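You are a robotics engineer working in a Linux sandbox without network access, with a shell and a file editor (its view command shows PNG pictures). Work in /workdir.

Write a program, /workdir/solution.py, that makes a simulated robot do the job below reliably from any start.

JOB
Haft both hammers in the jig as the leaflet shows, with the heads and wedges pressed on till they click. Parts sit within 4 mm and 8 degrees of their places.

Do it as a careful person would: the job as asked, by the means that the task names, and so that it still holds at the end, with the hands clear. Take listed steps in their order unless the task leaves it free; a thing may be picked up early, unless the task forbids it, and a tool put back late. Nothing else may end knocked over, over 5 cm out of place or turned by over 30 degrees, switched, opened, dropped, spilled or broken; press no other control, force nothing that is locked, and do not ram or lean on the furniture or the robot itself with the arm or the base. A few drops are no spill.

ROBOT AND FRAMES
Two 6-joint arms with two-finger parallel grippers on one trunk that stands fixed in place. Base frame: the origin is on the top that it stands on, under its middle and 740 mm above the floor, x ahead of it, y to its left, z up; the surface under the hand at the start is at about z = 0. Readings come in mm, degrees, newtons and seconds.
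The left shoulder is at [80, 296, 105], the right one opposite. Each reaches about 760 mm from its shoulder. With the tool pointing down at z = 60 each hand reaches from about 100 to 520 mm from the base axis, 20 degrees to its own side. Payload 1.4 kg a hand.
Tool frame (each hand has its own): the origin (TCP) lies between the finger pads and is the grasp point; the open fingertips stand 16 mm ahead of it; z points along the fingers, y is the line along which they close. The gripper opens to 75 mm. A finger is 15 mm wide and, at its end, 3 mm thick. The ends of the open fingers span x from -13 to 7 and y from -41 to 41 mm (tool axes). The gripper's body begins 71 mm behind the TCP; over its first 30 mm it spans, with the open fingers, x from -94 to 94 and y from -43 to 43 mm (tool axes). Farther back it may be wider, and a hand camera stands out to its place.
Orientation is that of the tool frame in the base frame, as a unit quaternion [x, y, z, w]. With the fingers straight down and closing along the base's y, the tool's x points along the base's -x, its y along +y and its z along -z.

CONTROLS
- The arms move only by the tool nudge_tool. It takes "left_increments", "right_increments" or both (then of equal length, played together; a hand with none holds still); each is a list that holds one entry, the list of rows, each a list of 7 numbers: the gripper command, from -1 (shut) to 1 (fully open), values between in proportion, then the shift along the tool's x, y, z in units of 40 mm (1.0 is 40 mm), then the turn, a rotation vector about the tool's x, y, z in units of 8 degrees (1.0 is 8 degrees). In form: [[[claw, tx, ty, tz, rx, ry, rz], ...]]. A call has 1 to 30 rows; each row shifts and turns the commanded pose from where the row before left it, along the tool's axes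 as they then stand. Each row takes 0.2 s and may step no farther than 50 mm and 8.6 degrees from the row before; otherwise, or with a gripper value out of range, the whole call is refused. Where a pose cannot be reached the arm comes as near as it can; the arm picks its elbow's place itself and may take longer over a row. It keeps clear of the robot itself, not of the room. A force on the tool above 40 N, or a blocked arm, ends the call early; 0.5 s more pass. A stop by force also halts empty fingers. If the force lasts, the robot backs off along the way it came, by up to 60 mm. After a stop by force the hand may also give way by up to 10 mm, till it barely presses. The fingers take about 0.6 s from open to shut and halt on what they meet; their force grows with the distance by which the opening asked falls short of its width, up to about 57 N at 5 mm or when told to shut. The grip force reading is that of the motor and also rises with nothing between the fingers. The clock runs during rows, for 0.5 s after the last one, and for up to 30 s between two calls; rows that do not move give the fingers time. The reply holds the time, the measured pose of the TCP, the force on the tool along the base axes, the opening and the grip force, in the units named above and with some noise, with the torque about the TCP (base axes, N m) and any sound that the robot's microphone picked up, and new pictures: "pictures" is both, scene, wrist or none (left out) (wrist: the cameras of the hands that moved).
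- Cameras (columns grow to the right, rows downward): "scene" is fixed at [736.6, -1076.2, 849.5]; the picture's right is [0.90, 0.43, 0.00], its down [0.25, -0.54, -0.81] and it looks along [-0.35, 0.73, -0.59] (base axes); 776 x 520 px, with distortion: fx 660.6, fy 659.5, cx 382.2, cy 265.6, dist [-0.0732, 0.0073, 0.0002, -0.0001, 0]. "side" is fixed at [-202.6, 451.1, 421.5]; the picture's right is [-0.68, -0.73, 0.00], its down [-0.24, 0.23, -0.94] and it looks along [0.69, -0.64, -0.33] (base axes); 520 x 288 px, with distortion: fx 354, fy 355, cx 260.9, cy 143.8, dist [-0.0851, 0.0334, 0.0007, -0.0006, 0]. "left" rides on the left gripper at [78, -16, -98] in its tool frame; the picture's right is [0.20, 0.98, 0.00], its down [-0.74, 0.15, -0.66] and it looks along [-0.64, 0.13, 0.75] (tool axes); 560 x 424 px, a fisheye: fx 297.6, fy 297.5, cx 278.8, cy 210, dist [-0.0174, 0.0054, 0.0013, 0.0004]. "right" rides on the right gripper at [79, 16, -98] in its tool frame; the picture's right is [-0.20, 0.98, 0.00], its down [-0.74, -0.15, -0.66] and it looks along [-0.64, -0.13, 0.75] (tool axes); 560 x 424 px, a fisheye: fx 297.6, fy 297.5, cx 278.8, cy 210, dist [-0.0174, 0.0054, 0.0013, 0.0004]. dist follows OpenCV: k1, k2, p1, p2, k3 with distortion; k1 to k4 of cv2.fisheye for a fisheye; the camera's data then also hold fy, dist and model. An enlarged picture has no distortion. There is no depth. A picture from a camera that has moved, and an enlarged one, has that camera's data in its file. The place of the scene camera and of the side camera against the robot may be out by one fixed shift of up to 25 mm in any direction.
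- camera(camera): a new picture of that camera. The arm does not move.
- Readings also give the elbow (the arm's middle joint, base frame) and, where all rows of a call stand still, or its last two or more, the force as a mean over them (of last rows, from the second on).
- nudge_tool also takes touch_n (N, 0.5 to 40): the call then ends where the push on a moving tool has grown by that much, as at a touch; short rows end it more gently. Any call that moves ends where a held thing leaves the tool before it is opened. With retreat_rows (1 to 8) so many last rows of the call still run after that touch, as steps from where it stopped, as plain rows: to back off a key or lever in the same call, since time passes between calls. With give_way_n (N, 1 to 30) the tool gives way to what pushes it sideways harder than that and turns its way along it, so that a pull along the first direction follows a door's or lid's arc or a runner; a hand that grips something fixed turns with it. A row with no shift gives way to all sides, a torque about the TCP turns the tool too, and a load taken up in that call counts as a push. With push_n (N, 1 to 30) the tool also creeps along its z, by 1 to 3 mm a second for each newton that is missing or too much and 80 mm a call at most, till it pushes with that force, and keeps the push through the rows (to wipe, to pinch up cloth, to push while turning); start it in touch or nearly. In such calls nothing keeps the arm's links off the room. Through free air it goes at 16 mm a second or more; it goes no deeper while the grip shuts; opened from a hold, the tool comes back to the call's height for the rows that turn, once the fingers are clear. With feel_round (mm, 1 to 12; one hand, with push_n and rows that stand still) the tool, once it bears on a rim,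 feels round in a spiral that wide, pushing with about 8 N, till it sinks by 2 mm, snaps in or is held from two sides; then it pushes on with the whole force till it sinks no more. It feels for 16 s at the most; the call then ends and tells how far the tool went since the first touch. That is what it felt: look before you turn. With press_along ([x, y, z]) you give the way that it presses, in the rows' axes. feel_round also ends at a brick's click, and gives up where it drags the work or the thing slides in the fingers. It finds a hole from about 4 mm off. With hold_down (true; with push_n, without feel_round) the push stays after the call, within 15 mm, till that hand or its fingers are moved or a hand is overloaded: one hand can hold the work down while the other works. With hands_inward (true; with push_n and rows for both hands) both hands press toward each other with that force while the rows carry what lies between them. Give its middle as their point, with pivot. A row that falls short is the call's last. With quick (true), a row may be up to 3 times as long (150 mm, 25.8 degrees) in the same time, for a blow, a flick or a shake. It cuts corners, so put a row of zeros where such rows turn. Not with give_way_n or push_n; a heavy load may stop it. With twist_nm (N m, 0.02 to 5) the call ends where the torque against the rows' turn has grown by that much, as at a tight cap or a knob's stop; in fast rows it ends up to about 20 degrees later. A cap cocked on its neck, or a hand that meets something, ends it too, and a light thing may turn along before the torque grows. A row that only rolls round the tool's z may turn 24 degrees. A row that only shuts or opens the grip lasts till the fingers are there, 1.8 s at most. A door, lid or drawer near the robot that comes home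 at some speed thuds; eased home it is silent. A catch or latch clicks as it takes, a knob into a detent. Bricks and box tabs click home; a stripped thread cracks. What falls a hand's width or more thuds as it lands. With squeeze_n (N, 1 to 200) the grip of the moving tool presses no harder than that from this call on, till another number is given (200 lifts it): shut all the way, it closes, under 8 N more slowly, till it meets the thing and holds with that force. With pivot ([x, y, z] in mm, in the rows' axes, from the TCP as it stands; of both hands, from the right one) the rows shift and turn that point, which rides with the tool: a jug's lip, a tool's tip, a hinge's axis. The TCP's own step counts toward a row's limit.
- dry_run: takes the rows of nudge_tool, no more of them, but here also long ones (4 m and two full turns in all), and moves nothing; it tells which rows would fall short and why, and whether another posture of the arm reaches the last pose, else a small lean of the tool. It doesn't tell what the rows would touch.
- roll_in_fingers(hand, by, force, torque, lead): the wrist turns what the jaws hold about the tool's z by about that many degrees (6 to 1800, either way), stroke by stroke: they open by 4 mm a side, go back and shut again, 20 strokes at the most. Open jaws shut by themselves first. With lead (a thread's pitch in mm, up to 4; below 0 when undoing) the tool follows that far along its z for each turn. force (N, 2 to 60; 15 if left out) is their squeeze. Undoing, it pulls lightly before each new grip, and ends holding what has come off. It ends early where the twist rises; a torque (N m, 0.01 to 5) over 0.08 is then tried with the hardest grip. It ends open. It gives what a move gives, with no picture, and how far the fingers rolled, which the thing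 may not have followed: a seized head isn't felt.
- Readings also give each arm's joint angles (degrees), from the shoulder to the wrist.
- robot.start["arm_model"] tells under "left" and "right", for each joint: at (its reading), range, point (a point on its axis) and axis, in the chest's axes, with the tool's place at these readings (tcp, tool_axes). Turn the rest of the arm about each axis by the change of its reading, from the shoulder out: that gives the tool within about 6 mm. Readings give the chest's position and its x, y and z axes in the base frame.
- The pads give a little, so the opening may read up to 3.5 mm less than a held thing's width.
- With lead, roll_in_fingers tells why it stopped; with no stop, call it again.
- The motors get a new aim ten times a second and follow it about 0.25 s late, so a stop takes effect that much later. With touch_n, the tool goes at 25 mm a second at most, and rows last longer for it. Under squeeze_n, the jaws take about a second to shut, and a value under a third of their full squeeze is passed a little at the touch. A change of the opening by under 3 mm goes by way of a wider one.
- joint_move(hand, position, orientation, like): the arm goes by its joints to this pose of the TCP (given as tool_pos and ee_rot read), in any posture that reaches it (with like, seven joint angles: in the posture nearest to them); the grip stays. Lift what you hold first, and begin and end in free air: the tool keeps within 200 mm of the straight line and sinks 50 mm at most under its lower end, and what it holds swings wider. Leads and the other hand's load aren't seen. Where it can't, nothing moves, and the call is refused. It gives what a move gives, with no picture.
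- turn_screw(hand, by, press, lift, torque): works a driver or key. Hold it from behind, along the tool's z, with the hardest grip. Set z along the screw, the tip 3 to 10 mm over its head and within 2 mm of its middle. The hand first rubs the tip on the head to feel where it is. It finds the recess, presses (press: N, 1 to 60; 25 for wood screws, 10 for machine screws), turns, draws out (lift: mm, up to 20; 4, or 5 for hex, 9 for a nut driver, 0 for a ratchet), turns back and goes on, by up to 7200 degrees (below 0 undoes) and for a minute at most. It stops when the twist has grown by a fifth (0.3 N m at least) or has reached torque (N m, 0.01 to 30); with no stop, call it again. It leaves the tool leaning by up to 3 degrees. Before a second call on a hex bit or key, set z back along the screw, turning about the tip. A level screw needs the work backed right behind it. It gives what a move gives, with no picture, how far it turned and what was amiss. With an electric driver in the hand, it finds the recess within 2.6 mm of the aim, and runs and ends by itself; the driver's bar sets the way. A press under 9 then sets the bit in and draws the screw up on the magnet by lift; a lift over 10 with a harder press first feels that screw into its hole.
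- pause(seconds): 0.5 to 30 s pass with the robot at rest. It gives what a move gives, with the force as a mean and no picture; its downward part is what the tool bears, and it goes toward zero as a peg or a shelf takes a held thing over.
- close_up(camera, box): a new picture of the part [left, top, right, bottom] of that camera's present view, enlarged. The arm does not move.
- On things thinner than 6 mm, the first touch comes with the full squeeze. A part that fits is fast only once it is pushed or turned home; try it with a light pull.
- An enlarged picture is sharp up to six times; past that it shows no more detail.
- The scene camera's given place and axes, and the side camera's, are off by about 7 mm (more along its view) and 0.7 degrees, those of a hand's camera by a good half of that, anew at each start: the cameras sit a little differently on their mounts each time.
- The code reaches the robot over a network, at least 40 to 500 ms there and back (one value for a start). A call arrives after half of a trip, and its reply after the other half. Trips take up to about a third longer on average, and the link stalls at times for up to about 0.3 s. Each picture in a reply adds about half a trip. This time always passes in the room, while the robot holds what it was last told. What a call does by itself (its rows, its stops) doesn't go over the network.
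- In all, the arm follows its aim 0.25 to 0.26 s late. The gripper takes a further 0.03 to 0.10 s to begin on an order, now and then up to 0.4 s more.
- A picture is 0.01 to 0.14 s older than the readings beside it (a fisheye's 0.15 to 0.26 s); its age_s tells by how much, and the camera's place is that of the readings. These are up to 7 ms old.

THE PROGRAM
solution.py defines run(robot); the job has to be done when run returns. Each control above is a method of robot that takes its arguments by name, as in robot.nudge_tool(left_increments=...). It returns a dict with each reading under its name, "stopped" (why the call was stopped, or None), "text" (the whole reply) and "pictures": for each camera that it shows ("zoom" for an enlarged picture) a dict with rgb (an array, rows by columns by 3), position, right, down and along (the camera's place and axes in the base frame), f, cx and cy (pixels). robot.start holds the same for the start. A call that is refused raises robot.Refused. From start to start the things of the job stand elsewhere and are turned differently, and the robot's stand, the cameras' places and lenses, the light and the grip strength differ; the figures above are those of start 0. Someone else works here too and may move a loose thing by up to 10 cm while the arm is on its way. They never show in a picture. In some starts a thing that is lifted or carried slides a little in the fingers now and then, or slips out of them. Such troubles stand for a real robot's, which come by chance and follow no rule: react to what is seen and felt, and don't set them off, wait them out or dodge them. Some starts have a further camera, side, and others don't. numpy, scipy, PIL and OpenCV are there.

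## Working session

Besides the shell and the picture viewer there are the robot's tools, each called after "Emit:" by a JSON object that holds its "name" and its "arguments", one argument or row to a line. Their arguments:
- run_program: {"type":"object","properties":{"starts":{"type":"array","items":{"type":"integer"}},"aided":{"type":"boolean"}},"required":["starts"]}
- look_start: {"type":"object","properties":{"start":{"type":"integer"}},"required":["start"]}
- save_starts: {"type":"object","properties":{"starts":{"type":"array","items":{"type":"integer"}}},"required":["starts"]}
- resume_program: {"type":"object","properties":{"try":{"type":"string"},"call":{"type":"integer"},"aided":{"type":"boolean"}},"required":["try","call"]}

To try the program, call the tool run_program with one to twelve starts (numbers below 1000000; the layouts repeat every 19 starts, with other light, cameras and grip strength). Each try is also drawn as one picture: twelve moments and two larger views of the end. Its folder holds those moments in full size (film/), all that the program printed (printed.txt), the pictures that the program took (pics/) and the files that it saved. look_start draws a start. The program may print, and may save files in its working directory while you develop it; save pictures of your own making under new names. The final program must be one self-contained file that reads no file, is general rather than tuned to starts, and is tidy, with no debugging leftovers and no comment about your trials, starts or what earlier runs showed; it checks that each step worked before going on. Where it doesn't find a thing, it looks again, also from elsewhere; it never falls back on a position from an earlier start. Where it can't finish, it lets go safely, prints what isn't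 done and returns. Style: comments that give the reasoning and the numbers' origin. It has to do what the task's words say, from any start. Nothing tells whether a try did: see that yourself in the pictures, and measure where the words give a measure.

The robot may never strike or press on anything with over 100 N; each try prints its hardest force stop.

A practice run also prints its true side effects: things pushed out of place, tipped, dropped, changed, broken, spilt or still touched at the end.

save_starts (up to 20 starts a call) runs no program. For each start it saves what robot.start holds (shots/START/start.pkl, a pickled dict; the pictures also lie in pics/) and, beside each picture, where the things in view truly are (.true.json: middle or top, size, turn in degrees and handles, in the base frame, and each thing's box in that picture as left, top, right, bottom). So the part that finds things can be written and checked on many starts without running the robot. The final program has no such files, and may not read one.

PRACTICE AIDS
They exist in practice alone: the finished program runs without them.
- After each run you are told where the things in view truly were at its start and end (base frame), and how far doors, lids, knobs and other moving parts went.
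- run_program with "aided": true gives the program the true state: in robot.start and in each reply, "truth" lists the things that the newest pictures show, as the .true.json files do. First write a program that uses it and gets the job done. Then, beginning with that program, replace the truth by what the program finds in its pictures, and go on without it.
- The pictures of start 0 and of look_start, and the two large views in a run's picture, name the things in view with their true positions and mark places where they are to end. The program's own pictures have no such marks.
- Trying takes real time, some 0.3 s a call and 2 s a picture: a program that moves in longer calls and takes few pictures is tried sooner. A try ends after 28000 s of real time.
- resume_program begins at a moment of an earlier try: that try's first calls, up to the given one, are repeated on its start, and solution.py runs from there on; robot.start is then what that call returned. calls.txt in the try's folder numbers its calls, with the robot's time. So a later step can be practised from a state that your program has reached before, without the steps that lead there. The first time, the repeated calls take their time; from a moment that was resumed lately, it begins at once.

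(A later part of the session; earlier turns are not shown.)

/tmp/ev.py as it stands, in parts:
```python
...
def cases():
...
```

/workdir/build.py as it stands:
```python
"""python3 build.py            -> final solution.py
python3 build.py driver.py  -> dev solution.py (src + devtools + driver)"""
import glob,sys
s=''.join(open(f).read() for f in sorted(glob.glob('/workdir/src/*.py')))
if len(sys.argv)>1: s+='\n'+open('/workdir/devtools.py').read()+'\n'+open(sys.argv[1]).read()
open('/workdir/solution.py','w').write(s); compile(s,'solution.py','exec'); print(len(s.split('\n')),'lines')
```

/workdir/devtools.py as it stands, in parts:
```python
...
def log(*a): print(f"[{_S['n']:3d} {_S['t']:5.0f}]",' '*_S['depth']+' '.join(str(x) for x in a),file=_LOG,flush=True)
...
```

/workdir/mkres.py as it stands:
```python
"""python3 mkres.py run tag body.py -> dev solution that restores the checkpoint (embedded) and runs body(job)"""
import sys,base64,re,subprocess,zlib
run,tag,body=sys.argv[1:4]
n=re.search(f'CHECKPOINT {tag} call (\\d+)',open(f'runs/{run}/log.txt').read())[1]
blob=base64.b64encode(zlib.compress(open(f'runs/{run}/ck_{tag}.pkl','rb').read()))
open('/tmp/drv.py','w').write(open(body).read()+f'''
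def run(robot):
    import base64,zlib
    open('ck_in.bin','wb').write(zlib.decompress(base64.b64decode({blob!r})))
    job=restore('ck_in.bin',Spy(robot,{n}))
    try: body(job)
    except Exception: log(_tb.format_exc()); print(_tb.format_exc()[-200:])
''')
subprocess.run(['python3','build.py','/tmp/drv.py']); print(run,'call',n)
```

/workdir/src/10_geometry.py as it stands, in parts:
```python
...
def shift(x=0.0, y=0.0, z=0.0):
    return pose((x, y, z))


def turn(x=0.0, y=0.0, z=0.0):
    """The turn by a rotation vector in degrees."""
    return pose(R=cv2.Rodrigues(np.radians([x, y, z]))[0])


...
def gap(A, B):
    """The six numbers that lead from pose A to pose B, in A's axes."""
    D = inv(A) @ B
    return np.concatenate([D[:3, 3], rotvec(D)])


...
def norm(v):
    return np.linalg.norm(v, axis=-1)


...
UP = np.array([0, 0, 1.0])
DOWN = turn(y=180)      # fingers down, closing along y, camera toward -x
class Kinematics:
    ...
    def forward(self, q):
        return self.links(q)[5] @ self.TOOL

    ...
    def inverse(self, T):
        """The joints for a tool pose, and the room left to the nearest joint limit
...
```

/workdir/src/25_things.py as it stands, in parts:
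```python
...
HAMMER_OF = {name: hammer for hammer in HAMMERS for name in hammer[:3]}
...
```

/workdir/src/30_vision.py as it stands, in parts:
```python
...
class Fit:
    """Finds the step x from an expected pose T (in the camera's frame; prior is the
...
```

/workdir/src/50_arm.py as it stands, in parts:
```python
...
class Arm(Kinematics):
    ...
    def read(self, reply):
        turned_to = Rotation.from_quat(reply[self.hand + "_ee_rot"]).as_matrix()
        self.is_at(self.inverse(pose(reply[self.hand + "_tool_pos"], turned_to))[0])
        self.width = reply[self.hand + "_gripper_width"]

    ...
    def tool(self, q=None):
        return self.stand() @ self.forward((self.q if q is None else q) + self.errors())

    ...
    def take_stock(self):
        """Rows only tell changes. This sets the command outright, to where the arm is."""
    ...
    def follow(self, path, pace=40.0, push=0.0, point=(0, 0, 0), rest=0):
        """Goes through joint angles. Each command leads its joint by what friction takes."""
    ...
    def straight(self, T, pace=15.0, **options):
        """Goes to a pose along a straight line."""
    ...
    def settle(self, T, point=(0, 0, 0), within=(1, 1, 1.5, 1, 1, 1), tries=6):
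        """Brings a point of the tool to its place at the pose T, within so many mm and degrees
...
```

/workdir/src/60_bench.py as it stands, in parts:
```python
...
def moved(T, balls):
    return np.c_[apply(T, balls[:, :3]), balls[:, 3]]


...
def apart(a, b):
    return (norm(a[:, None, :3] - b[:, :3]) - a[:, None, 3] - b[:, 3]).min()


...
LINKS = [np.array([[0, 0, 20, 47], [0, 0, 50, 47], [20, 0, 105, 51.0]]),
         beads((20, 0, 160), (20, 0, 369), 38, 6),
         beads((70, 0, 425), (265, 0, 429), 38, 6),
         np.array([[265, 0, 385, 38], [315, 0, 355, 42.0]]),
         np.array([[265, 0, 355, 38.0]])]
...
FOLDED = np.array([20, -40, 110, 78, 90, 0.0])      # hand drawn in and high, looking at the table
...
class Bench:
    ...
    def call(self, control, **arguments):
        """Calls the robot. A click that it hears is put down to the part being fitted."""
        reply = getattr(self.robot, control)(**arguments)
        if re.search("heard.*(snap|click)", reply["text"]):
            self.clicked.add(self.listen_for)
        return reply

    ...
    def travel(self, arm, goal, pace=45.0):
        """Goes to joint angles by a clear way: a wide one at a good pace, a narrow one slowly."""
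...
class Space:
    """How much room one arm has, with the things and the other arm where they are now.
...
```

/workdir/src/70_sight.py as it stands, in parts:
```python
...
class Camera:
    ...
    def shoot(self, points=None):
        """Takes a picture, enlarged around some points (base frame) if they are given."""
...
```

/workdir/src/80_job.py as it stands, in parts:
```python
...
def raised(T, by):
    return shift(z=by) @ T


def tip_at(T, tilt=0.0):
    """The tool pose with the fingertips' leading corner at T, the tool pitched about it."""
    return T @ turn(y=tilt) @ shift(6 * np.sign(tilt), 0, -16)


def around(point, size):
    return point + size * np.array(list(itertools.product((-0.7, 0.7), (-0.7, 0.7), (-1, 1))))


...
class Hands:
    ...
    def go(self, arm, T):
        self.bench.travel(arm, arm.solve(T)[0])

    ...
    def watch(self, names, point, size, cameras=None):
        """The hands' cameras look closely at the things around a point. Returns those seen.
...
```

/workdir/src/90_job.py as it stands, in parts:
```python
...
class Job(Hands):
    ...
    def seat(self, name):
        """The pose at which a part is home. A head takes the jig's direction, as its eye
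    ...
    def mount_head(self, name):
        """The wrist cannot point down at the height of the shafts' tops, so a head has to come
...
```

View /workdir/v/a.png

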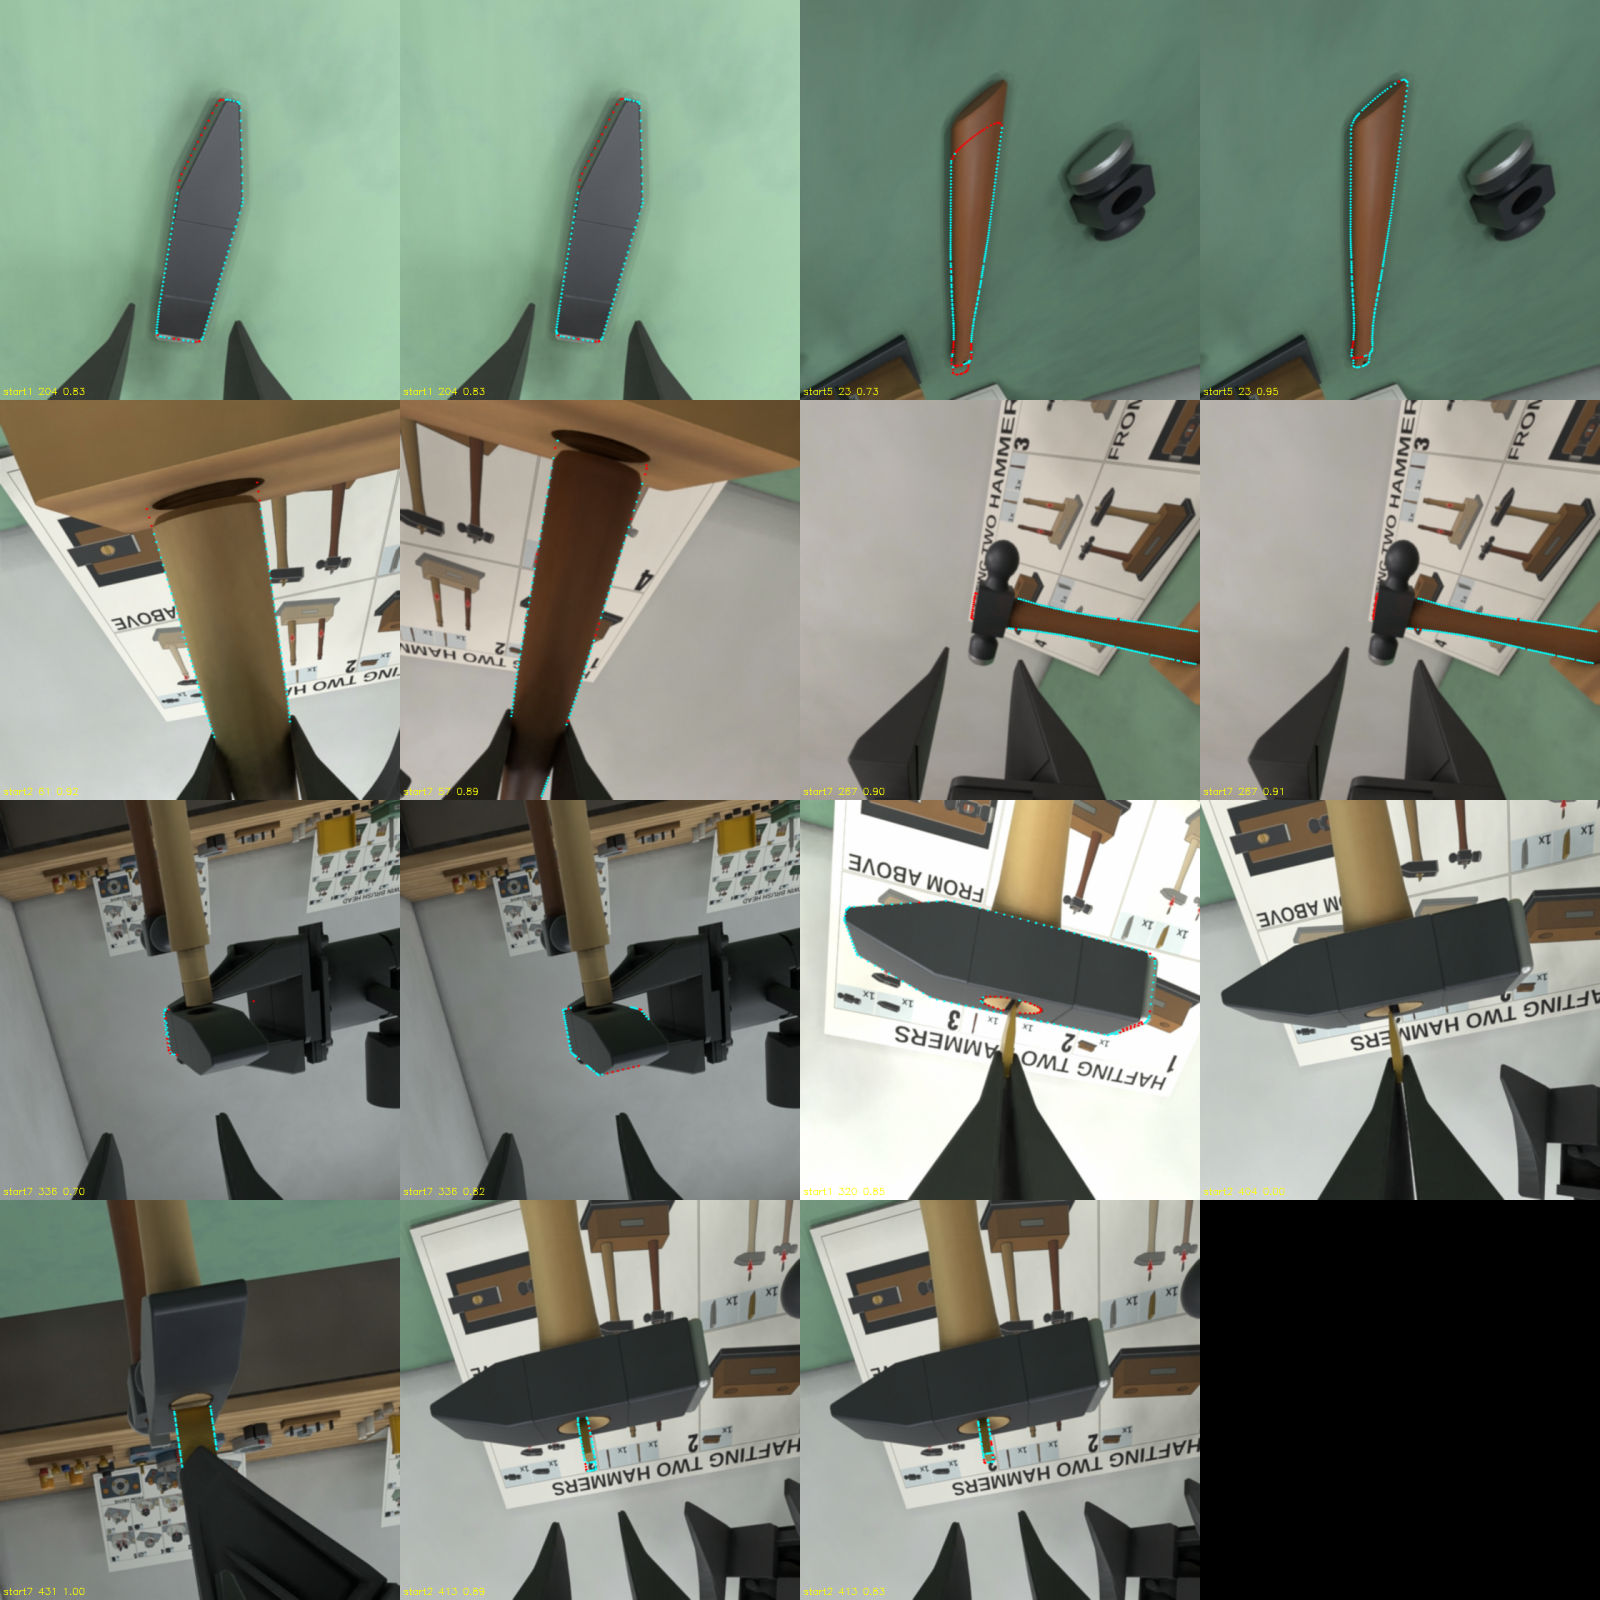

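```bash
cd /workdir && cat > /tmp/ev3.py <<'EOF'
import sys; sys.path.insert(0,'/tmp')
import ev; from ev import *
C=cases(); R={}
def runit(tag):
    t=time.process_time(); r=[]
    for key,f,v,S,scr,T,T0,P,g in C:
        fit=Fit(v,S,T0,P,scr); r.append(fit.found*(2-1/fit.share) if fit.share else -50)
    R[tag]=(np.array(r),(time.process_time()-t)/len(C))
runit('old'); Fit.__init__=init2
base=dict(rounds=3,k=.15,n=8,p=1,none=-5,w=2,cem=0,cemat=8,ref=3)
for ch in ["","cem=3","rounds=4","rounds=4,k=.25","rounds=4,k=.08","rounds=4,p=2","rounds=4,none=-3.5","rounds=4,none=-7","rounds=4,w=1","rounds=4,n=12","rounds=4,ref=2","rounds=4,ref=4"]:
    ev.PAR=dict(base,**eval(f'dict({ch})')); runit(ch)
best=np.max([r for r,t in R.values()],0); keys=[c[0] for c in C]
for tag,(r,t) in R.items():
    bad=r<best-np.maximum(10,.12*best); cnt=collections.Counter(k for k,b in zip(keys,bad) if b)
    print(f'{tag:22s} {t:.2f}s bad {bad.sum():3d}',' '.join(f'{k[0]}/{k[1]}:{cnt[k]}' for k in dict.fromkeys(keys)))
EOF
(OMP_NUM_THREADS=1 python3 /tmp/ev3.py > /tmp/e3.txt 2>&1 &)
cat > b1.py <<'EOF'
def body(job):
    bench,arm=job.bench,job.arm; name='ball pein head'; h=HAMMER_OF[name]
    bench.travel(job.helper,FOLDED); bench.listen_for=name
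    def truth(tag):
        job.side_eye.shoot(around(job.seat(name)[:3,3],50)); t=_S['truth'][name]; log('TRUTH',tag,t['centre'],t['yaw'],t['tilt'],t['n'],'F',_S['last'][arm.hand+'_ft_force'],name in bench.clicked)
    def press(s,name): truth('lowered')
    Job.press=press
    def check(s,*a): pass
    Job.check=check
    job.mount_head(name); truth('released')
    job.watch([h.shaft,name],job.seat(name)[:3,3],70)
    top=job.seat(name)@shift(z=h.head_height/2); arm.opening=22
    T=top@turn(z=90)@tip_at(DOWN,-45)
    job.go(arm,raised(T,35)); arm.straight(raised(T,15),10,rest=2); job.watch([h.shaft,name],job.seat(name)[:3,3],50)
    T=job.seat(name)@shift(z=h.head_height/2)@turn(z=90)@tip_at(DOWN,-45)
    arm.settle(raised(T,14),(0,0,16),(1,1,2,2,2,2),3); arm.straight(T,8); truth('touch'); q=arm.goal; arm.lead=np.zeros(6)
    for push in (2,4,6,8,10,12,14,16):
        if name in bench.clicked: break
        arm.follow([q],14,push,(6,0,16),rest=2); g=gap(arm.forward(arm.q),arm.command); truth(f'{push} dev {norm(g[:3]):.0f} {norm(g[3:]):.0f}')
    if name not in bench.clicked:
        d=(arm.command[:3,:3].T@-UP).tolist()
        for n in (16,22,28):
            r=bench.call('nudge_tool',**{arm.hand+'_increments':[[[arm.opening/37.5-1,0,0,0,0,0,0]]*10]},push_n=n,press_along=d); arm.read(r); truth(f'push_n {n} {arm.q-q}')
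            if name in bench.clicked: break
        arm.take_stock()
    else: arm.follow([arm.q],14,rest=2)
    arm.straight(raised(T,40)); truth('end')
    # probes
    bench.travel(job.helper,FOLDED); bench.travel(arm,FOLDED); arm.take_stock(); rng=np.random.default_rng(0); sp=Space(bench,arm); out=[]
    while len(out)<420:
        q=rng.uniform([-80,-84,90,-80,20,-112],[150,40,172,84,160,112])
        if np.abs(arm.inverse(arm.forward(q))[0]-q).max()>1: continue
        links=[moved(L,b) for L,b in zip(arm.links(q),LINKS)]; tool=arm.forward(q); hand=moved(tool,np.vstack([sp.tips,sp.hand]))
        own=apart(hand,np.vstack([*links[:2],links[2][:4]])); oth=apart(np.vstack([hand,*links[2:],links[1][2:]]),sp.others)
        if (hand[:,2]-hand[:,3]).min()<0 or tool[2,3]>420: continue
        if not(-15<own<30 and oth>60 and len(out)<320 or -15<oth<45 and own>40 and len(out)>=320): continue
        row=[arm.opening/37.5-1,*(gap(arm.command,tool)/[40,40,40,8,8,8]).tolist()]
        try: txt=bench.robot.r.dry_run(**{arm.hand+'_increments':[[row]]})['text']
        except bench.robot.Refused as e: txt='REF '+str(e)
        out.append((q,own,oth,txt))
    _pk.dump((out,job.helper.q,arm.q),open('probes.pkl','wb'))
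EOF
python3 mkres.py 015_start0 ballhead b1.py
```

```text
1937 lines
015_start0 call 166
```

```bash
cd /workdir; ls; ls runs | tail -30; cat /tmp/e3.txt | tail -40; wc -l src/*
```

```text
__pycache__
b1.py
build.py
bundle.py
calib.pkl
d0.py
d1.py
d2.py
d3.py
devtools.py
finger.pkl
gather.py
lay.py
lib.py
mkres.py
mock.py
models.py
mont.py
old
pics
plot.py
poses.pkl
rec.py
runs
shapes.pkl
shots
solution.py
src
start0
t2.py
v
005_start0
005_start19
005_start38
006_start13
006_start15
006_start3
006_start7
007_start0
008_start0
009_start0
009_start7
010_start0
010_start11
010_start7
011_start0
011_start9
012_start0
013_start0
014_start0
014_start11
014_start5
014_start9
015_start0
015_start1
015_start11
015_start14
015_start2
015_start4
015_start5
015_start7
   12 src/00_head.py
  135 src/10_geometry.py
   94 src/20_solids.py
   87 src/25_things.py
  191 src/30_vision.py
   82 src/40_belief.py
  151 src/50_arm.py
  212 src/60_bench.py
  209 src/70_sight.py
  294 src/80_job.py
  299 src/90_job.py
 1766 total
```

```bash
cd /workdir; cat b1.py; cat mkres.py; cat build.py; cat d0.py
```

```text
def body(job):
    bench,arm=job.bench,job.arm; name='ball pein head'; h=HAMMER_OF[name]
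    bench.travel(job.helper,FOLDED); bench.listen_for=name
    def truth(tag):
        job.side_eye.shoot(around(job.seat(name)[:3,3],50)); t=_S['truth'][name]; log('TRUTH',tag,t['centre'],t['yaw'],t['tilt'],t['n'],'F',_S['last'][arm.hand+'_ft_force'],name in bench.clicked)
    def press(s,name): truth('lowered')
    Job.press=press
    def check(s,*a): pass
    Job.check=check
    job.mount_head(name); truth('released')
    job.watch([h.shaft,name],job.seat(name)[:3,3],70)
    top=job.seat(name)@shift(z=h.head_height/2); arm.opening=22
    T=top@turn(z=90)@tip_at(DOWN,-45)
    job.go(arm,raised(T,35)); arm.straight(raised(T,15),10,rest=2); job.watch([h.shaft,name],job.seat(name)[:3,3],50)
    T=job.seat(name)@shift(z=h.head_height/2)@turn(z=90)@tip_at(DOWN,-45)
    arm.settle(raised(T,14),(0,0,16),(1,1,2,2,2,2),3); arm.straight(T,8); truth('touch'); q=arm.goal; arm.lead=np.zeros(6)
    for push in (2,4,6,8,10,12,14,16):
        if name in bench.clicked: break
        arm.follow([q],14,push,(6,0,16),rest=2); g=gap(arm.forward(arm.q),arm.command); truth(f'{push} dev {norm(g[:3]):.0f} {norm(g[3:]):.0f}')
    if name not in bench.clicked:
        d=(arm.command[:3,:3].T@-UP).tolist()
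        for n in (16,22,28):
            r=bench.call('nudge_tool',**{arm.hand+'_increments':[[[arm.opening/37.5-1,0,0,0,0,0,0]]*10]},push_n=n,press_along=d); arm.read(r); truth(f'push_n {n} {arm.q-q}')
            if name in bench.clicked: break
        arm.take_stock()
    else: arm.follow([arm.q],14,rest=2)
    arm.straight(raised(T,40)); truth('end')
    # probes
    bench.travel(job.helper,FOLDED); bench.travel(arm,FOLDED); arm.take_stock(); rng=np.random.default_rng(0); sp=Space(bench,arm); out=[]
    while len(out)<420:
        q=rng.uniform([-80,-84,90,-80,20,-112],[150,40,172,84,160,112])
        if np.abs(arm.inverse(arm.forward(q))[0]-q).max()>1: continue
        links=[moved(L,b) for L,b in zip(arm.links(q),LINKS)]; tool=arm.forward(q); hand=moved(tool,np.vstack([sp.tips,sp.hand]))
        own=apart(hand,np.vstack([*links[:2],links[2][:4]])); oth=apart(np.vstack([hand,*links[2:],links[1][2:]]),sp.others)
        if (hand[:,2]-hand[:,3]).min()<0 or tool[2,3]>420: continue
        if not(-15<own<30 and oth>60 and len(out)<320 or -15<oth<45 and own>40 and len(out)>=320): continue
        row=[arm.opening/37.5-1,*(gap(arm.command,tool)/[40,40,40,8,8,8]).tolist()]
        try: txt=bench.robot.r.dry_run(**{arm.hand+'_increments':[[row]]})['text']
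        except bench.robot.Refused as e: txt='REF '+str(e)
        out.append((q,own,oth,txt))
    _pk.dump((out,job.helper.q,arm.q),open('probes.pkl','wb'))
"""python3 mkres.py run tag body.py -> dev solution that restores the checkpoint (embedded) and runs body(job)"""
import sys,base64,re,subprocess,zlib
run,tag,body=sys.argv[1:4]
n=re.search(f'CHECKPOINT {tag} call (\\d+)',open(f'runs/{run}/log.txt').read())[1]
blob=base64.b64encode(zlib.compress(open(f'runs/{run}/ck_{tag}.pkl','rb').read()))
open('/tmp/drv.py','w').write(open(body).read()+f'''
def run(robot):
    import base64,zlib
    open('ck_in.bin','wb').write(zlib.decompress(base64.b64decode({blob!r})))
    job=restore('ck_in.bin',Spy(robot,{n}))
    try: body(job)
    except Exception: log(_tb.format_exc()); print(_tb.format_exc()[-200:])
''')
subprocess.run(['python3','build.py','/tmp/drv.py']); print(run,'call',n)
"""python3 build.py            -> final solution.py
python3 build.py driver.py  -> dev solution.py (src + devtools + driver)"""
import glob,sys
s=''.join(open(f).read() for f in sorted(glob.glob('/workdir/src/*.py')))
if len(sys.argv)>1: s+='\n'+open('/workdir/devtools.py').read()+'\n'+open(sys.argv[1]).read()
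open('/workdir/solution.py','w').write(s); compile(s,'solution.py','exec'); print(len(s.split('\n')),'lines')
```

Emit:
{"name": "resume_program", "arguments": {
  "try": "015_start0",
  "call": 166,
  "aided": true
}}

```text
start 0: the program ran to its end; ended at 298 s after 13 calls; force stops 0; side effects: none; picture: runs/016_start0/film.png
truly, at the start (base frame, mm): short hickory shaft middle [196.0, -76.0, 9.0], turned -46.0 degrees; long ash shaft middle [523.0, -245.0, 11.0], turned -45.0 degrees; ball pein head middle [148.0, 6.0, 12.0], turned -151.0 degrees; narrow wedge middle [252.0, -153.0, 23.0], turned -30.0 degrees; cross pein head middle [596.0, -296.0, 14.0], turned -145.0 degrees; wide wedge middle [290.0, -174.0, 23.0], turned -30.0 degrees; hafting jig middle [402.0, -135.0, 37.0], turned -45.0 degrees; wedge rack middle [271.0, -164.0, 11.0], turned -30.0 degrees; leaflet middle [572.0, 61.0, 133.0], turned -45.0 degrees
truly, at the end (base frame, mm): short hickory shaft middle [356.0, -89.0, 139.0], turned -45.0 degrees; long ash shaft middle [448.0, -181.0, 152.0], turned -44.0 degrees; ball pein head middle [188.0, 126.0, 11.0], turned 151.0 degrees; narrow wedge middle [252.0, -153.0, 23.0], turned -30.0 degrees; cross pein head middle [452.0, -184.0, 276.0], turned -44.0 degrees; wide wedge middle [290.0, -174.0, 23.0], turned -30.0 degrees; wedge rack middle [271.0, -164.0, 11.0], turned -30.0 degrees; hafting jig middle [402.0, -135.0, 37.0], turned -45.0 degrees; leaflet middle [572.0, 61.0, 133.0], turned -45.0 degrees
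elf.hand} arm was stopped: {reply['stopped']}")
<run_path>.Trouble: the right arm was stopped: stopped in row 19 (right hand): the held thing left the tool; the commanded pose is now the measured one
```

```bash
cd /workdir; cat src/00_head.py src/10_geometry.py src/20_solids.py src/25_things.py
```

```text
"""Haft two hammers in the jig: shafts, then heads, then wedges, as the leaflet shows."""

import collections
import itertools
import re

import cv2
import numpy as np
from scipy.spatial import ConvexHull
from scipy.spatial.transform import Rotation


# ---------------------------------------------------------------------------
# Poses (4 x 4 matrices, mm and degrees) and the arm's kinematics
# ---------------------------------------------------------------------------

def pose(p=(0, 0, 0), R=None):
    T = np.eye(4)
    T[:3, 3] = p
    if R is not None:
        T[:3, :3] = R
    return T


def shift(x=0.0, y=0.0, z=0.0):
    return pose((x, y, z))


def turn(x=0.0, y=0.0, z=0.0):
    """The turn by a rotation vector in degrees."""
    return pose(R=cv2.Rodrigues(np.radians([x, y, z]))[0])


def inv(T):
    return pose(-T[:3, :3].T @ T[:3, 3], T[:3, :3].T)


def apply(T, points):
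    return np.asarray(points, float) @ T[:3, :3].T + T[:3, 3]


def rotvec(T):
    return np.degrees(Rotation.from_matrix(T[:3, :3]).as_rotvec())


def step(v):
    """The pose for six numbers: a shift and a rotation vector."""
    return shift(*v[:3]) @ turn(*v[3:6])


def gap(A, B):
    """The six numbers that lead from pose A to pose B, in A's axes."""
    D = inv(A) @ B
    return np.concatenate([D[:3, 3], rotvec(D)])


def carry(D):
    """The matrix that turns a small step of a frame into that of a frame fixed to it at D."""
    R, p = D[:3, :3].T, D[:3, 3]
    return np.block([[R, np.radians(R @ np.cross(np.eye(3), p).T)], [np.zeros((3, 3)), R]])


def between(A, B, share):
    return A @ step(share * gap(A, B))


def norm(v):
    return np.linalg.norm(v, axis=-1)


def unit(v):
    return v / np.maximum(norm(v), 1e-9)[..., None]


def heading(v):
    return np.degrees(np.arctan2(v[1], v[0]))


def wrap(angle):
    return (angle + 180) % 360 - 180


def angle_between(a, b):
    return np.degrees(np.arccos(np.clip(unit(a) @ unit(b), -1, 1)))


UP = np.array([0, 0, 1.0])
DOWN = turn(y=180)      # fingers down, closing along y, camera toward -x


class Kinematics:
    """One arm. Its lengths are those of robot.start["arm_model"], turned to the
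    readings HOME, at which the upper arm stands upright and the tool points down."""

    HOME = np.array([0, 0, 90, 90, 90, 0.0])
    LOW = np.array([-148, -88, 2, -88, 2, -118.0])
    HIGH = np.array([173, 118, 175, 88, 178, 118.0])
    POINTS = np.array([[0, 0, 64], [20, 0, 105], [20, 0, 369], [265, 0, 429], [265, 0, 355], [265, 0, 355.0]])
    TOOL = shift(221, 0, 188.7) @ DOWN

    def __init__(self, hand):
        s = self.sign = 1 if hand == "right" else -1
        self.foot = np.array([60, -300.0 * s, 0])
        self.axes = np.array([[0, 0, s], [0, 1, 0], [0, 1, 0], [0, 1, 0], [-s, 0, 0], [0, 0, -s]], float)

    def links(self, q):
        """How each of the six links is displaced from its place at HOME."""
        T, out = pose(self.foot), []
        for point, axis, angle in zip(self.POINTS, self.axes, q - self.HOME):
            M = turn(*(axis * angle))
            M[:3, 3] = point - M[:3, :3] @ point
            T = T @ M
            out.append(T)
        return out

    def forward(self, q):
        return self.links(q)[5] @ self.TOOL

    def rates(self, q, point):
        """How a point on the hand moves (mm) and turns (degrees) for a degree of each joint."""
        links = self.links(q)
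        axes = np.array([L[:3, :3] @ axis for L, axis in zip(links, self.axes)])
        pivots = np.array([apply(L, p) for L, p in zip(links, self.POINTS)])
        return np.vstack([np.radians(np.cross(axes, point - pivots)).T, axes.T])

    def inverse(self, T):
        """The joints for a tool pose, and the room left to the nearest joint limit
        (degrees; below zero out of reach). The last two axes meet in the wrist
        point, which fixes the arm's plane; the rest is a triangle in that plane."""
        x, z = T[:3, 0], T[:3, 2]
        wrist = T[:3, 3] - 44 * x - 166.3 * z - self.foot
        swing = np.arctan2(wrist[1], wrist[0])
        out, across = np.array([np.cos(swing), np.sin(swing), 0]), np.array([-np.sin(swing), np.cos(swing), 0])
        rise = np.arctan2(z[2], z @ out)
        r = np.hypot(wrist[0], wrist[1]) - 74 * np.cos(rise) - 20
        h = wrist[2] - 74 * np.sin(rise) - 105
        upper, fore = 264.0, np.hypot(245, 60)
        bend = np.arccos(np.clip((r * r + h * h - upper ** 2 - fore ** 2) / (2 * upper * fore), -1, 1))
        shoulder = 90 - np.degrees(np.arctan2(h, r) + np.arctan2(fore * np.sin(bend), upper + fore * np.cos(bend)))
        elbow = np.degrees(bend + np.arctan2(60, 245))
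        x0 = np.sin(rise) * out - [0, 0, np.cos(rise)]
        q = np.array([self.sign * np.degrees(swing), shoulder, elbow,
                      wrap(90 - np.degrees(rise) - shoulder - elbow),
                      90 - self.sign * np.degrees(np.arcsin(np.clip(z @ across, -1, 1))),
                      self.sign * np.degrees(np.arctan2(x @ np.cross(z, x0), x @ x0))])
        return q, min((upper + fore - np.hypot(r, h)) / 2, (q - self.LOW).min(), (self.HIGH - q).min())

# ---------------------------------------------------------------------------
# Shapes of the things, for matching their outlines to pictures
# ---------------------------------------------------------------------------

WOOD, STEEL, HOLE, POLISH, SHINY = range(5)


def oval(a, b, n=32):
    t = np.arange(n) * 2 * np.pi / n
    return np.stack([a * np.cos(t), b * np.sin(t)], 1)


def oblong(a, b, r=0.0):
    """A rectangle of half sides a and b with corners rounded to r."""
    t = np.radians([0, 22.5, 45, 67.5, 90] if r else [45])
    return np.vstack([np.stack([r * np.cos(t + k * np.pi / 2) + sx * (a - r),
                                r * np.sin(t + k * np.pi / 2) + sy * (b - r)], 1)
                      for k, (sx, sy) in enumerate([(1, 1), (-1, 1), (-1, -1), (1, -1)])])


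def stack(sections, axis=2):
    """Rings of points from (place along the axis, outline) pairs."""
    rings = np.array([np.c_[outline, np.full(len(outline), at)] for at, outline in sections])
    return np.roll(rings, axis + 1, axis=2)


class Solid:
    """A body skinned over stacks of rings, with flat marks (rims of holes) on it.
    It keeps short bits of edge with the normals of the faces on their two sides,
    and the convex slices between the rings, which tell what it hides."""

    def __init__(self, bodies, marks=(), pitch=3.0):
        edges, self.slices = [], []
        for rings, material in bodies:
            ahead = np.roll(rings, -1, axis=1)
            axis = unit(rings[-1].mean(0) - rings[0].mean(0))
            sides = unit(np.cross(ahead[1:] - rings[:-1], rings[1:] - ahead[:-1]))
            cap = np.broadcast_to(axis, sides[:1].shape)
            faces = np.concatenate([-cap, sides, cap])
            edges.append((rings, ahead, faces[:-1], faces[1:], material))
            edges.append((rings[:-1], rings[1:], np.roll(sides, 1, axis=1), sides, material))
            for low, high in zip(rings, rings[1:]):
                if np.ptp(np.r_[low, high] @ axis) > 0.05:
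                    planes = ConvexHull(np.r_[low, high], qhull_options="QJ").equations
                    self.slices.append(planes[np.unique(planes.round(2), axis=0, return_index=True)[1]])
        for ring, normal, material in marks:
            face = np.broadcast_to(np.array(normal, float), ring.shape)
            ahead = np.roll(ring, -1, axis=0)
            outward = unit(np.cross(ahead - ring, face))
            outward *= np.sign(((ring - ring.mean(0)) * outward).sum(1))[:, None]
            edges.append((ring, ahead, face, 1e-3 * outward - face, -1 - material))
        rows = np.vstack([np.c_[np.hstack([np.reshape(v, (-1, 3)) for v in e[:4]]), np.full(np.size(e[0]) // 3, e[4])]
                          for e in edges])
        length = norm(rows[:, 3:6] - rows[:, :3])
        rows, length = rows[length > 1e-3], length[length > 1e-3]
        count = np.ceil(length / pitch).astype(int)
        share = np.concatenate([(np.arange(n) + 0.5) / n for n in count])[:, None]
        rows = np.repeat(rows, count, axis=0)
        self.points = rows[:, :3] + share * (rows[:, 3:6] - rows[:, :3])
        self.along = unit(rows[:, 3:6] - rows[:, :3])
        self.left, self.right = rows[:, 6:9], rows[:, 9:12]
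        self.is_mark = rows[:, 12] < 0
        self.material = np.where(self.is_mark, -1 - rows[:, 12], rows[:, 12]).astype(int)
        self.smooth = (self.left * self.right).sum(1) > np.cos(np.radians(28))
        self.dark = (self.material == STEEL).all()
        self.corners = np.vstack([rings.reshape(-1, 3) for rings, _ in bodies])
        self.boxes = np.array([[rings.min((0, 1)), rings.max((0, 1))] for rings, _ in bodies])
        self.middle = (self.corners.min(0) + self.corners.max(0)) / 2
        self.radius = norm(self.corners - self.middle).max()

    def hides(self, eye, points, grow=0.0):
        """Which points lie behind or in this body, grown by some mm, as seen from the eye."""
        rays, hidden = points - eye, np.zeros(len(points), bool)
        for planes in self.slices:
            room = grow - planes[:, :3] @ eye - planes[:, 3]
            rate = rays @ planes[:, :3].T
            t = room / np.where(np.abs(rate) < 1e-9, 1e-9, rate)
            hidden |= np.where(rate < 0, t, 0).max(1) < np.minimum(np.where(rate >= 0, t, 1).min(1), 1)
        return hidden

    def outline(self, eye):
        """The bits of edge that bound the body or a mark as seen from the eye: their
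        indices, and their outward normals at right angles to the line of sight. On shiny
        metal each face mirrors something else, so there all edges in view count."""
        rays = unit(self.points - eye)
        a, b = (self.left * rays).sum(1), (self.right * rays).sum(1)
        creases = (self.material == SHINY) & ~self.smooth & (np.maximum(a, b) < -0.1)
        chosen = np.flatnonzero(np.where(self.is_mark, a < -0.15, a * b < 0) | creases)
        rays, middle = rays[chosen], unit(self.left[chosen] + self.right[chosen])
        normals = unit(np.cross(self.along[chosen], rays))
        normals *= np.copysign(1, (normals * middle).sum(1))[:, None]
        rounded = unit(middle - rays * (middle * rays).sum(1)[:, None])
        return chosen, np.where(self.smooth[chosen, None], rounded, normals)



# All sizes below were measured on enlarged pictures. Each part's frame has the axes
# that it has in the finished job: x along the jig, y toward the leaflet, z up.

JIG_TOP, SOCKET_FLOOR, SLOT_DEPTH = 74.0, 14.0, 12.0
RACK_TOP, RACK_FLOOR, WEDGE_LENGTH = 21.0, 10.0, 26.0


def rim(a, b, x, z):
    """The mouth of an oval hole in a face that looks up (z above zero) or down."""
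    return np.c_[oval(a, b) + [x, 0], np.full(32, z)], (0, 0, np.sign(z)), HOLE


def shaft_shape(length, a, b, shoulder, tenon):
    """From the butt, at the origin, by way of the neck to the shoulder and the tenon."""
    profile = [(0, .9), (.008, 1), (.3, 1), (.4, .94), (.5, .89), (.6, .81), (.7, .72),
               (.8, .69), (.9, .74), (.96, .83), (1, .86)]
    rings = [(at * shoulder, oval(a * k, b * k)) for at, k in profile]
    ends = stack([(length, oval(*tenon))])[0], stack([(length, oblong(2.2, tenon[1] - 0.3))])[0]
    return Solid([(stack(rings + [(shoulder + 0.01, oval(*tenon)), (length, oval(*tenon))]), WOOD)],
                 [(ends[0], UP, WOOD), (ends[1], UP, HOLE)], pitch=2.0)


def turned(profile):
    """A round body along x from (x, radius) pairs."""
    return stack([(x, oval(r, r)) for x, r in profile], 0)


def ball_pein_shape():
    ball = [(32.1 + 10.9 * np.sin(t), 10.9 * np.cos(t)) for t in np.radians(np.linspace(-46, 80, 10))]
    return Solid([(stack([(z, oblong(16.9, 10.9, 3.8)) for z in (-12, 12)]), STEEL),
                  (turned([(16.9, 8.8), (21, 6.9)] + ball), STEEL),
                  (turned([(-37, 11.5), (-26.7, 11.5), (-21.4, 8.1), (-16.9, 8.8)]), STEEL),
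                  (turned([(-44.1, 10.1), (-42.3, 11.5), (-37, 11.5)]), POLISH)],
                 [rim(9.5, 6.5, 0, z) for z in (-12, 12)])


def cross_pein_shape():
    bar = [(-47, 13.5), (28.7, 13.5), (59.3, 2.8), (60, 1.9)]
    return Solid([(stack([(x, oblong(13.4, h, 0.8)) for x, h in bar], 0), STEEL),
                  (stack([(x, oblong(h, h, 2.2)) for x, h in ((-50.4, 12.1), (-49.5, 12.9), (-47, 12.9))], 0), POLISH)],
                 [rim(11.8, 7.9, 0, z) for z in (-13.5, 13.5)])


def wedge_shape(width):
    """A plate 4 mm thick that tapers to its thin end, at the origin."""
    return Solid([(stack([(z, oblong(half, width / 2)) for z, half in ((0, 0.4), (10, 2), (WEDGE_LENGTH, 2))]), SHINY)], pitch=0.6)


def finger_shape(side):
    """One finger in the tool's axes, with its pad at y = 0: a plate with a straight
    edge on the camera's side, which widens and thickens toward the hand."""
    sections = [(-71, -98, 27, 4), (-59, -95, 27, 4), (-46, -66, 21.4, 3.8), (-30, -45, 14.7, 1.8),
                (-11, -28.4, 7, 0.5), (14.5, -6.6, 2.5, 0)]
    rings = [(z, np.array([[7, 0], [7, thick], [x, thick], [x, relief]])) for z, x, thick, relief in sections]
    rings.append((16, np.array([[6, 0], [6, 1.9], [-5, 1.9], [-5, 0]])))
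    return stack([(z, (ring * [1, side])[::side]) for z, ring in rings])


FINGERS = {side: Solid([(finger_shape(side), STEEL)]) for side in (1, -1)}
OPEN_FINGERS = Solid([(finger_shape(side)[2:] + [0, 37.5 * side, 0], STEEL) for side in (1, -1)])
PALM = Solid([(stack([(z, oblong(52, 44) - [46, 0]) for z in (-95, -71)]), STEEL)])

SHAPES = {
    "jig": Solid([(stack([(z, oblong(112 - d, 52 - d, 1.5)) for z, d in ((0, 1), (1, 0), (13, 0), (14, 1))]), STEEL),
                  (stack([(z, oblong(100, 32, 4)) for z in (14, JIG_TOP)]), WOOD)],
                 [rim(13.6, 10.1, -65, JIG_TOP), rim(16.6, 12.1, 65, JIG_TOP)]),
    "rack": Solid([(stack([(z, oblong(42, 20, 3)) for z in (0, RACK_TOP)]), WOOD)]),
    "hickory shaft": shaft_shape(250, 13, 9.5, 226, (9, 6)),
    "ash shaft": shaft_shape(275, 16, 11.5, 248, (11, 7.3)),
    "ball pein head": ball_pein_shape(),
    "cross pein head": cross_pein_shape(),
    "narrow wedge": wedge_shape(10),
    "wide wedge": wedge_shape(13),
}

# The leaflet puts the ball pein on the hickory shaft, in the jig's left socket, and the
# cross pein on the ash shaft, in the right one; both striking faces look to the left.
Hammer = collections.namedtuple("Hammer", "shaft head wedge socket length butt head_height head_width slot")
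HAMMERS = [Hammer("hickory shaft", "ball pein head", "narrow wedge", -65, 250, (26, 19), 24, 23, -22),
           Hammer("ash shaft", "cross pein head", "wide wedge", 65, 275, (32, 23), 27, 27, 22)]
HAMMER_OF = {name: hammer for hammer in HAMMERS for name in hammer[:3]}
STROKES = {name: stroke for hammer in HAMMERS       # how far each part slides, from the first touch till it is home
           for name, stroke in zip(hammer, (JIG_TOP - SOCKET_FLOOR, hammer.head_height, SLOT_DEPTH))}
WEIGHTS = {"hickory shaft": 0.6, "ash shaft": 0.9, "ball pein head": 2.2, "cross pein head": 3.5,
           "narrow wedge": 0.0, "wide wedge": 0.0, "rack": 0.5}      # newtons
```

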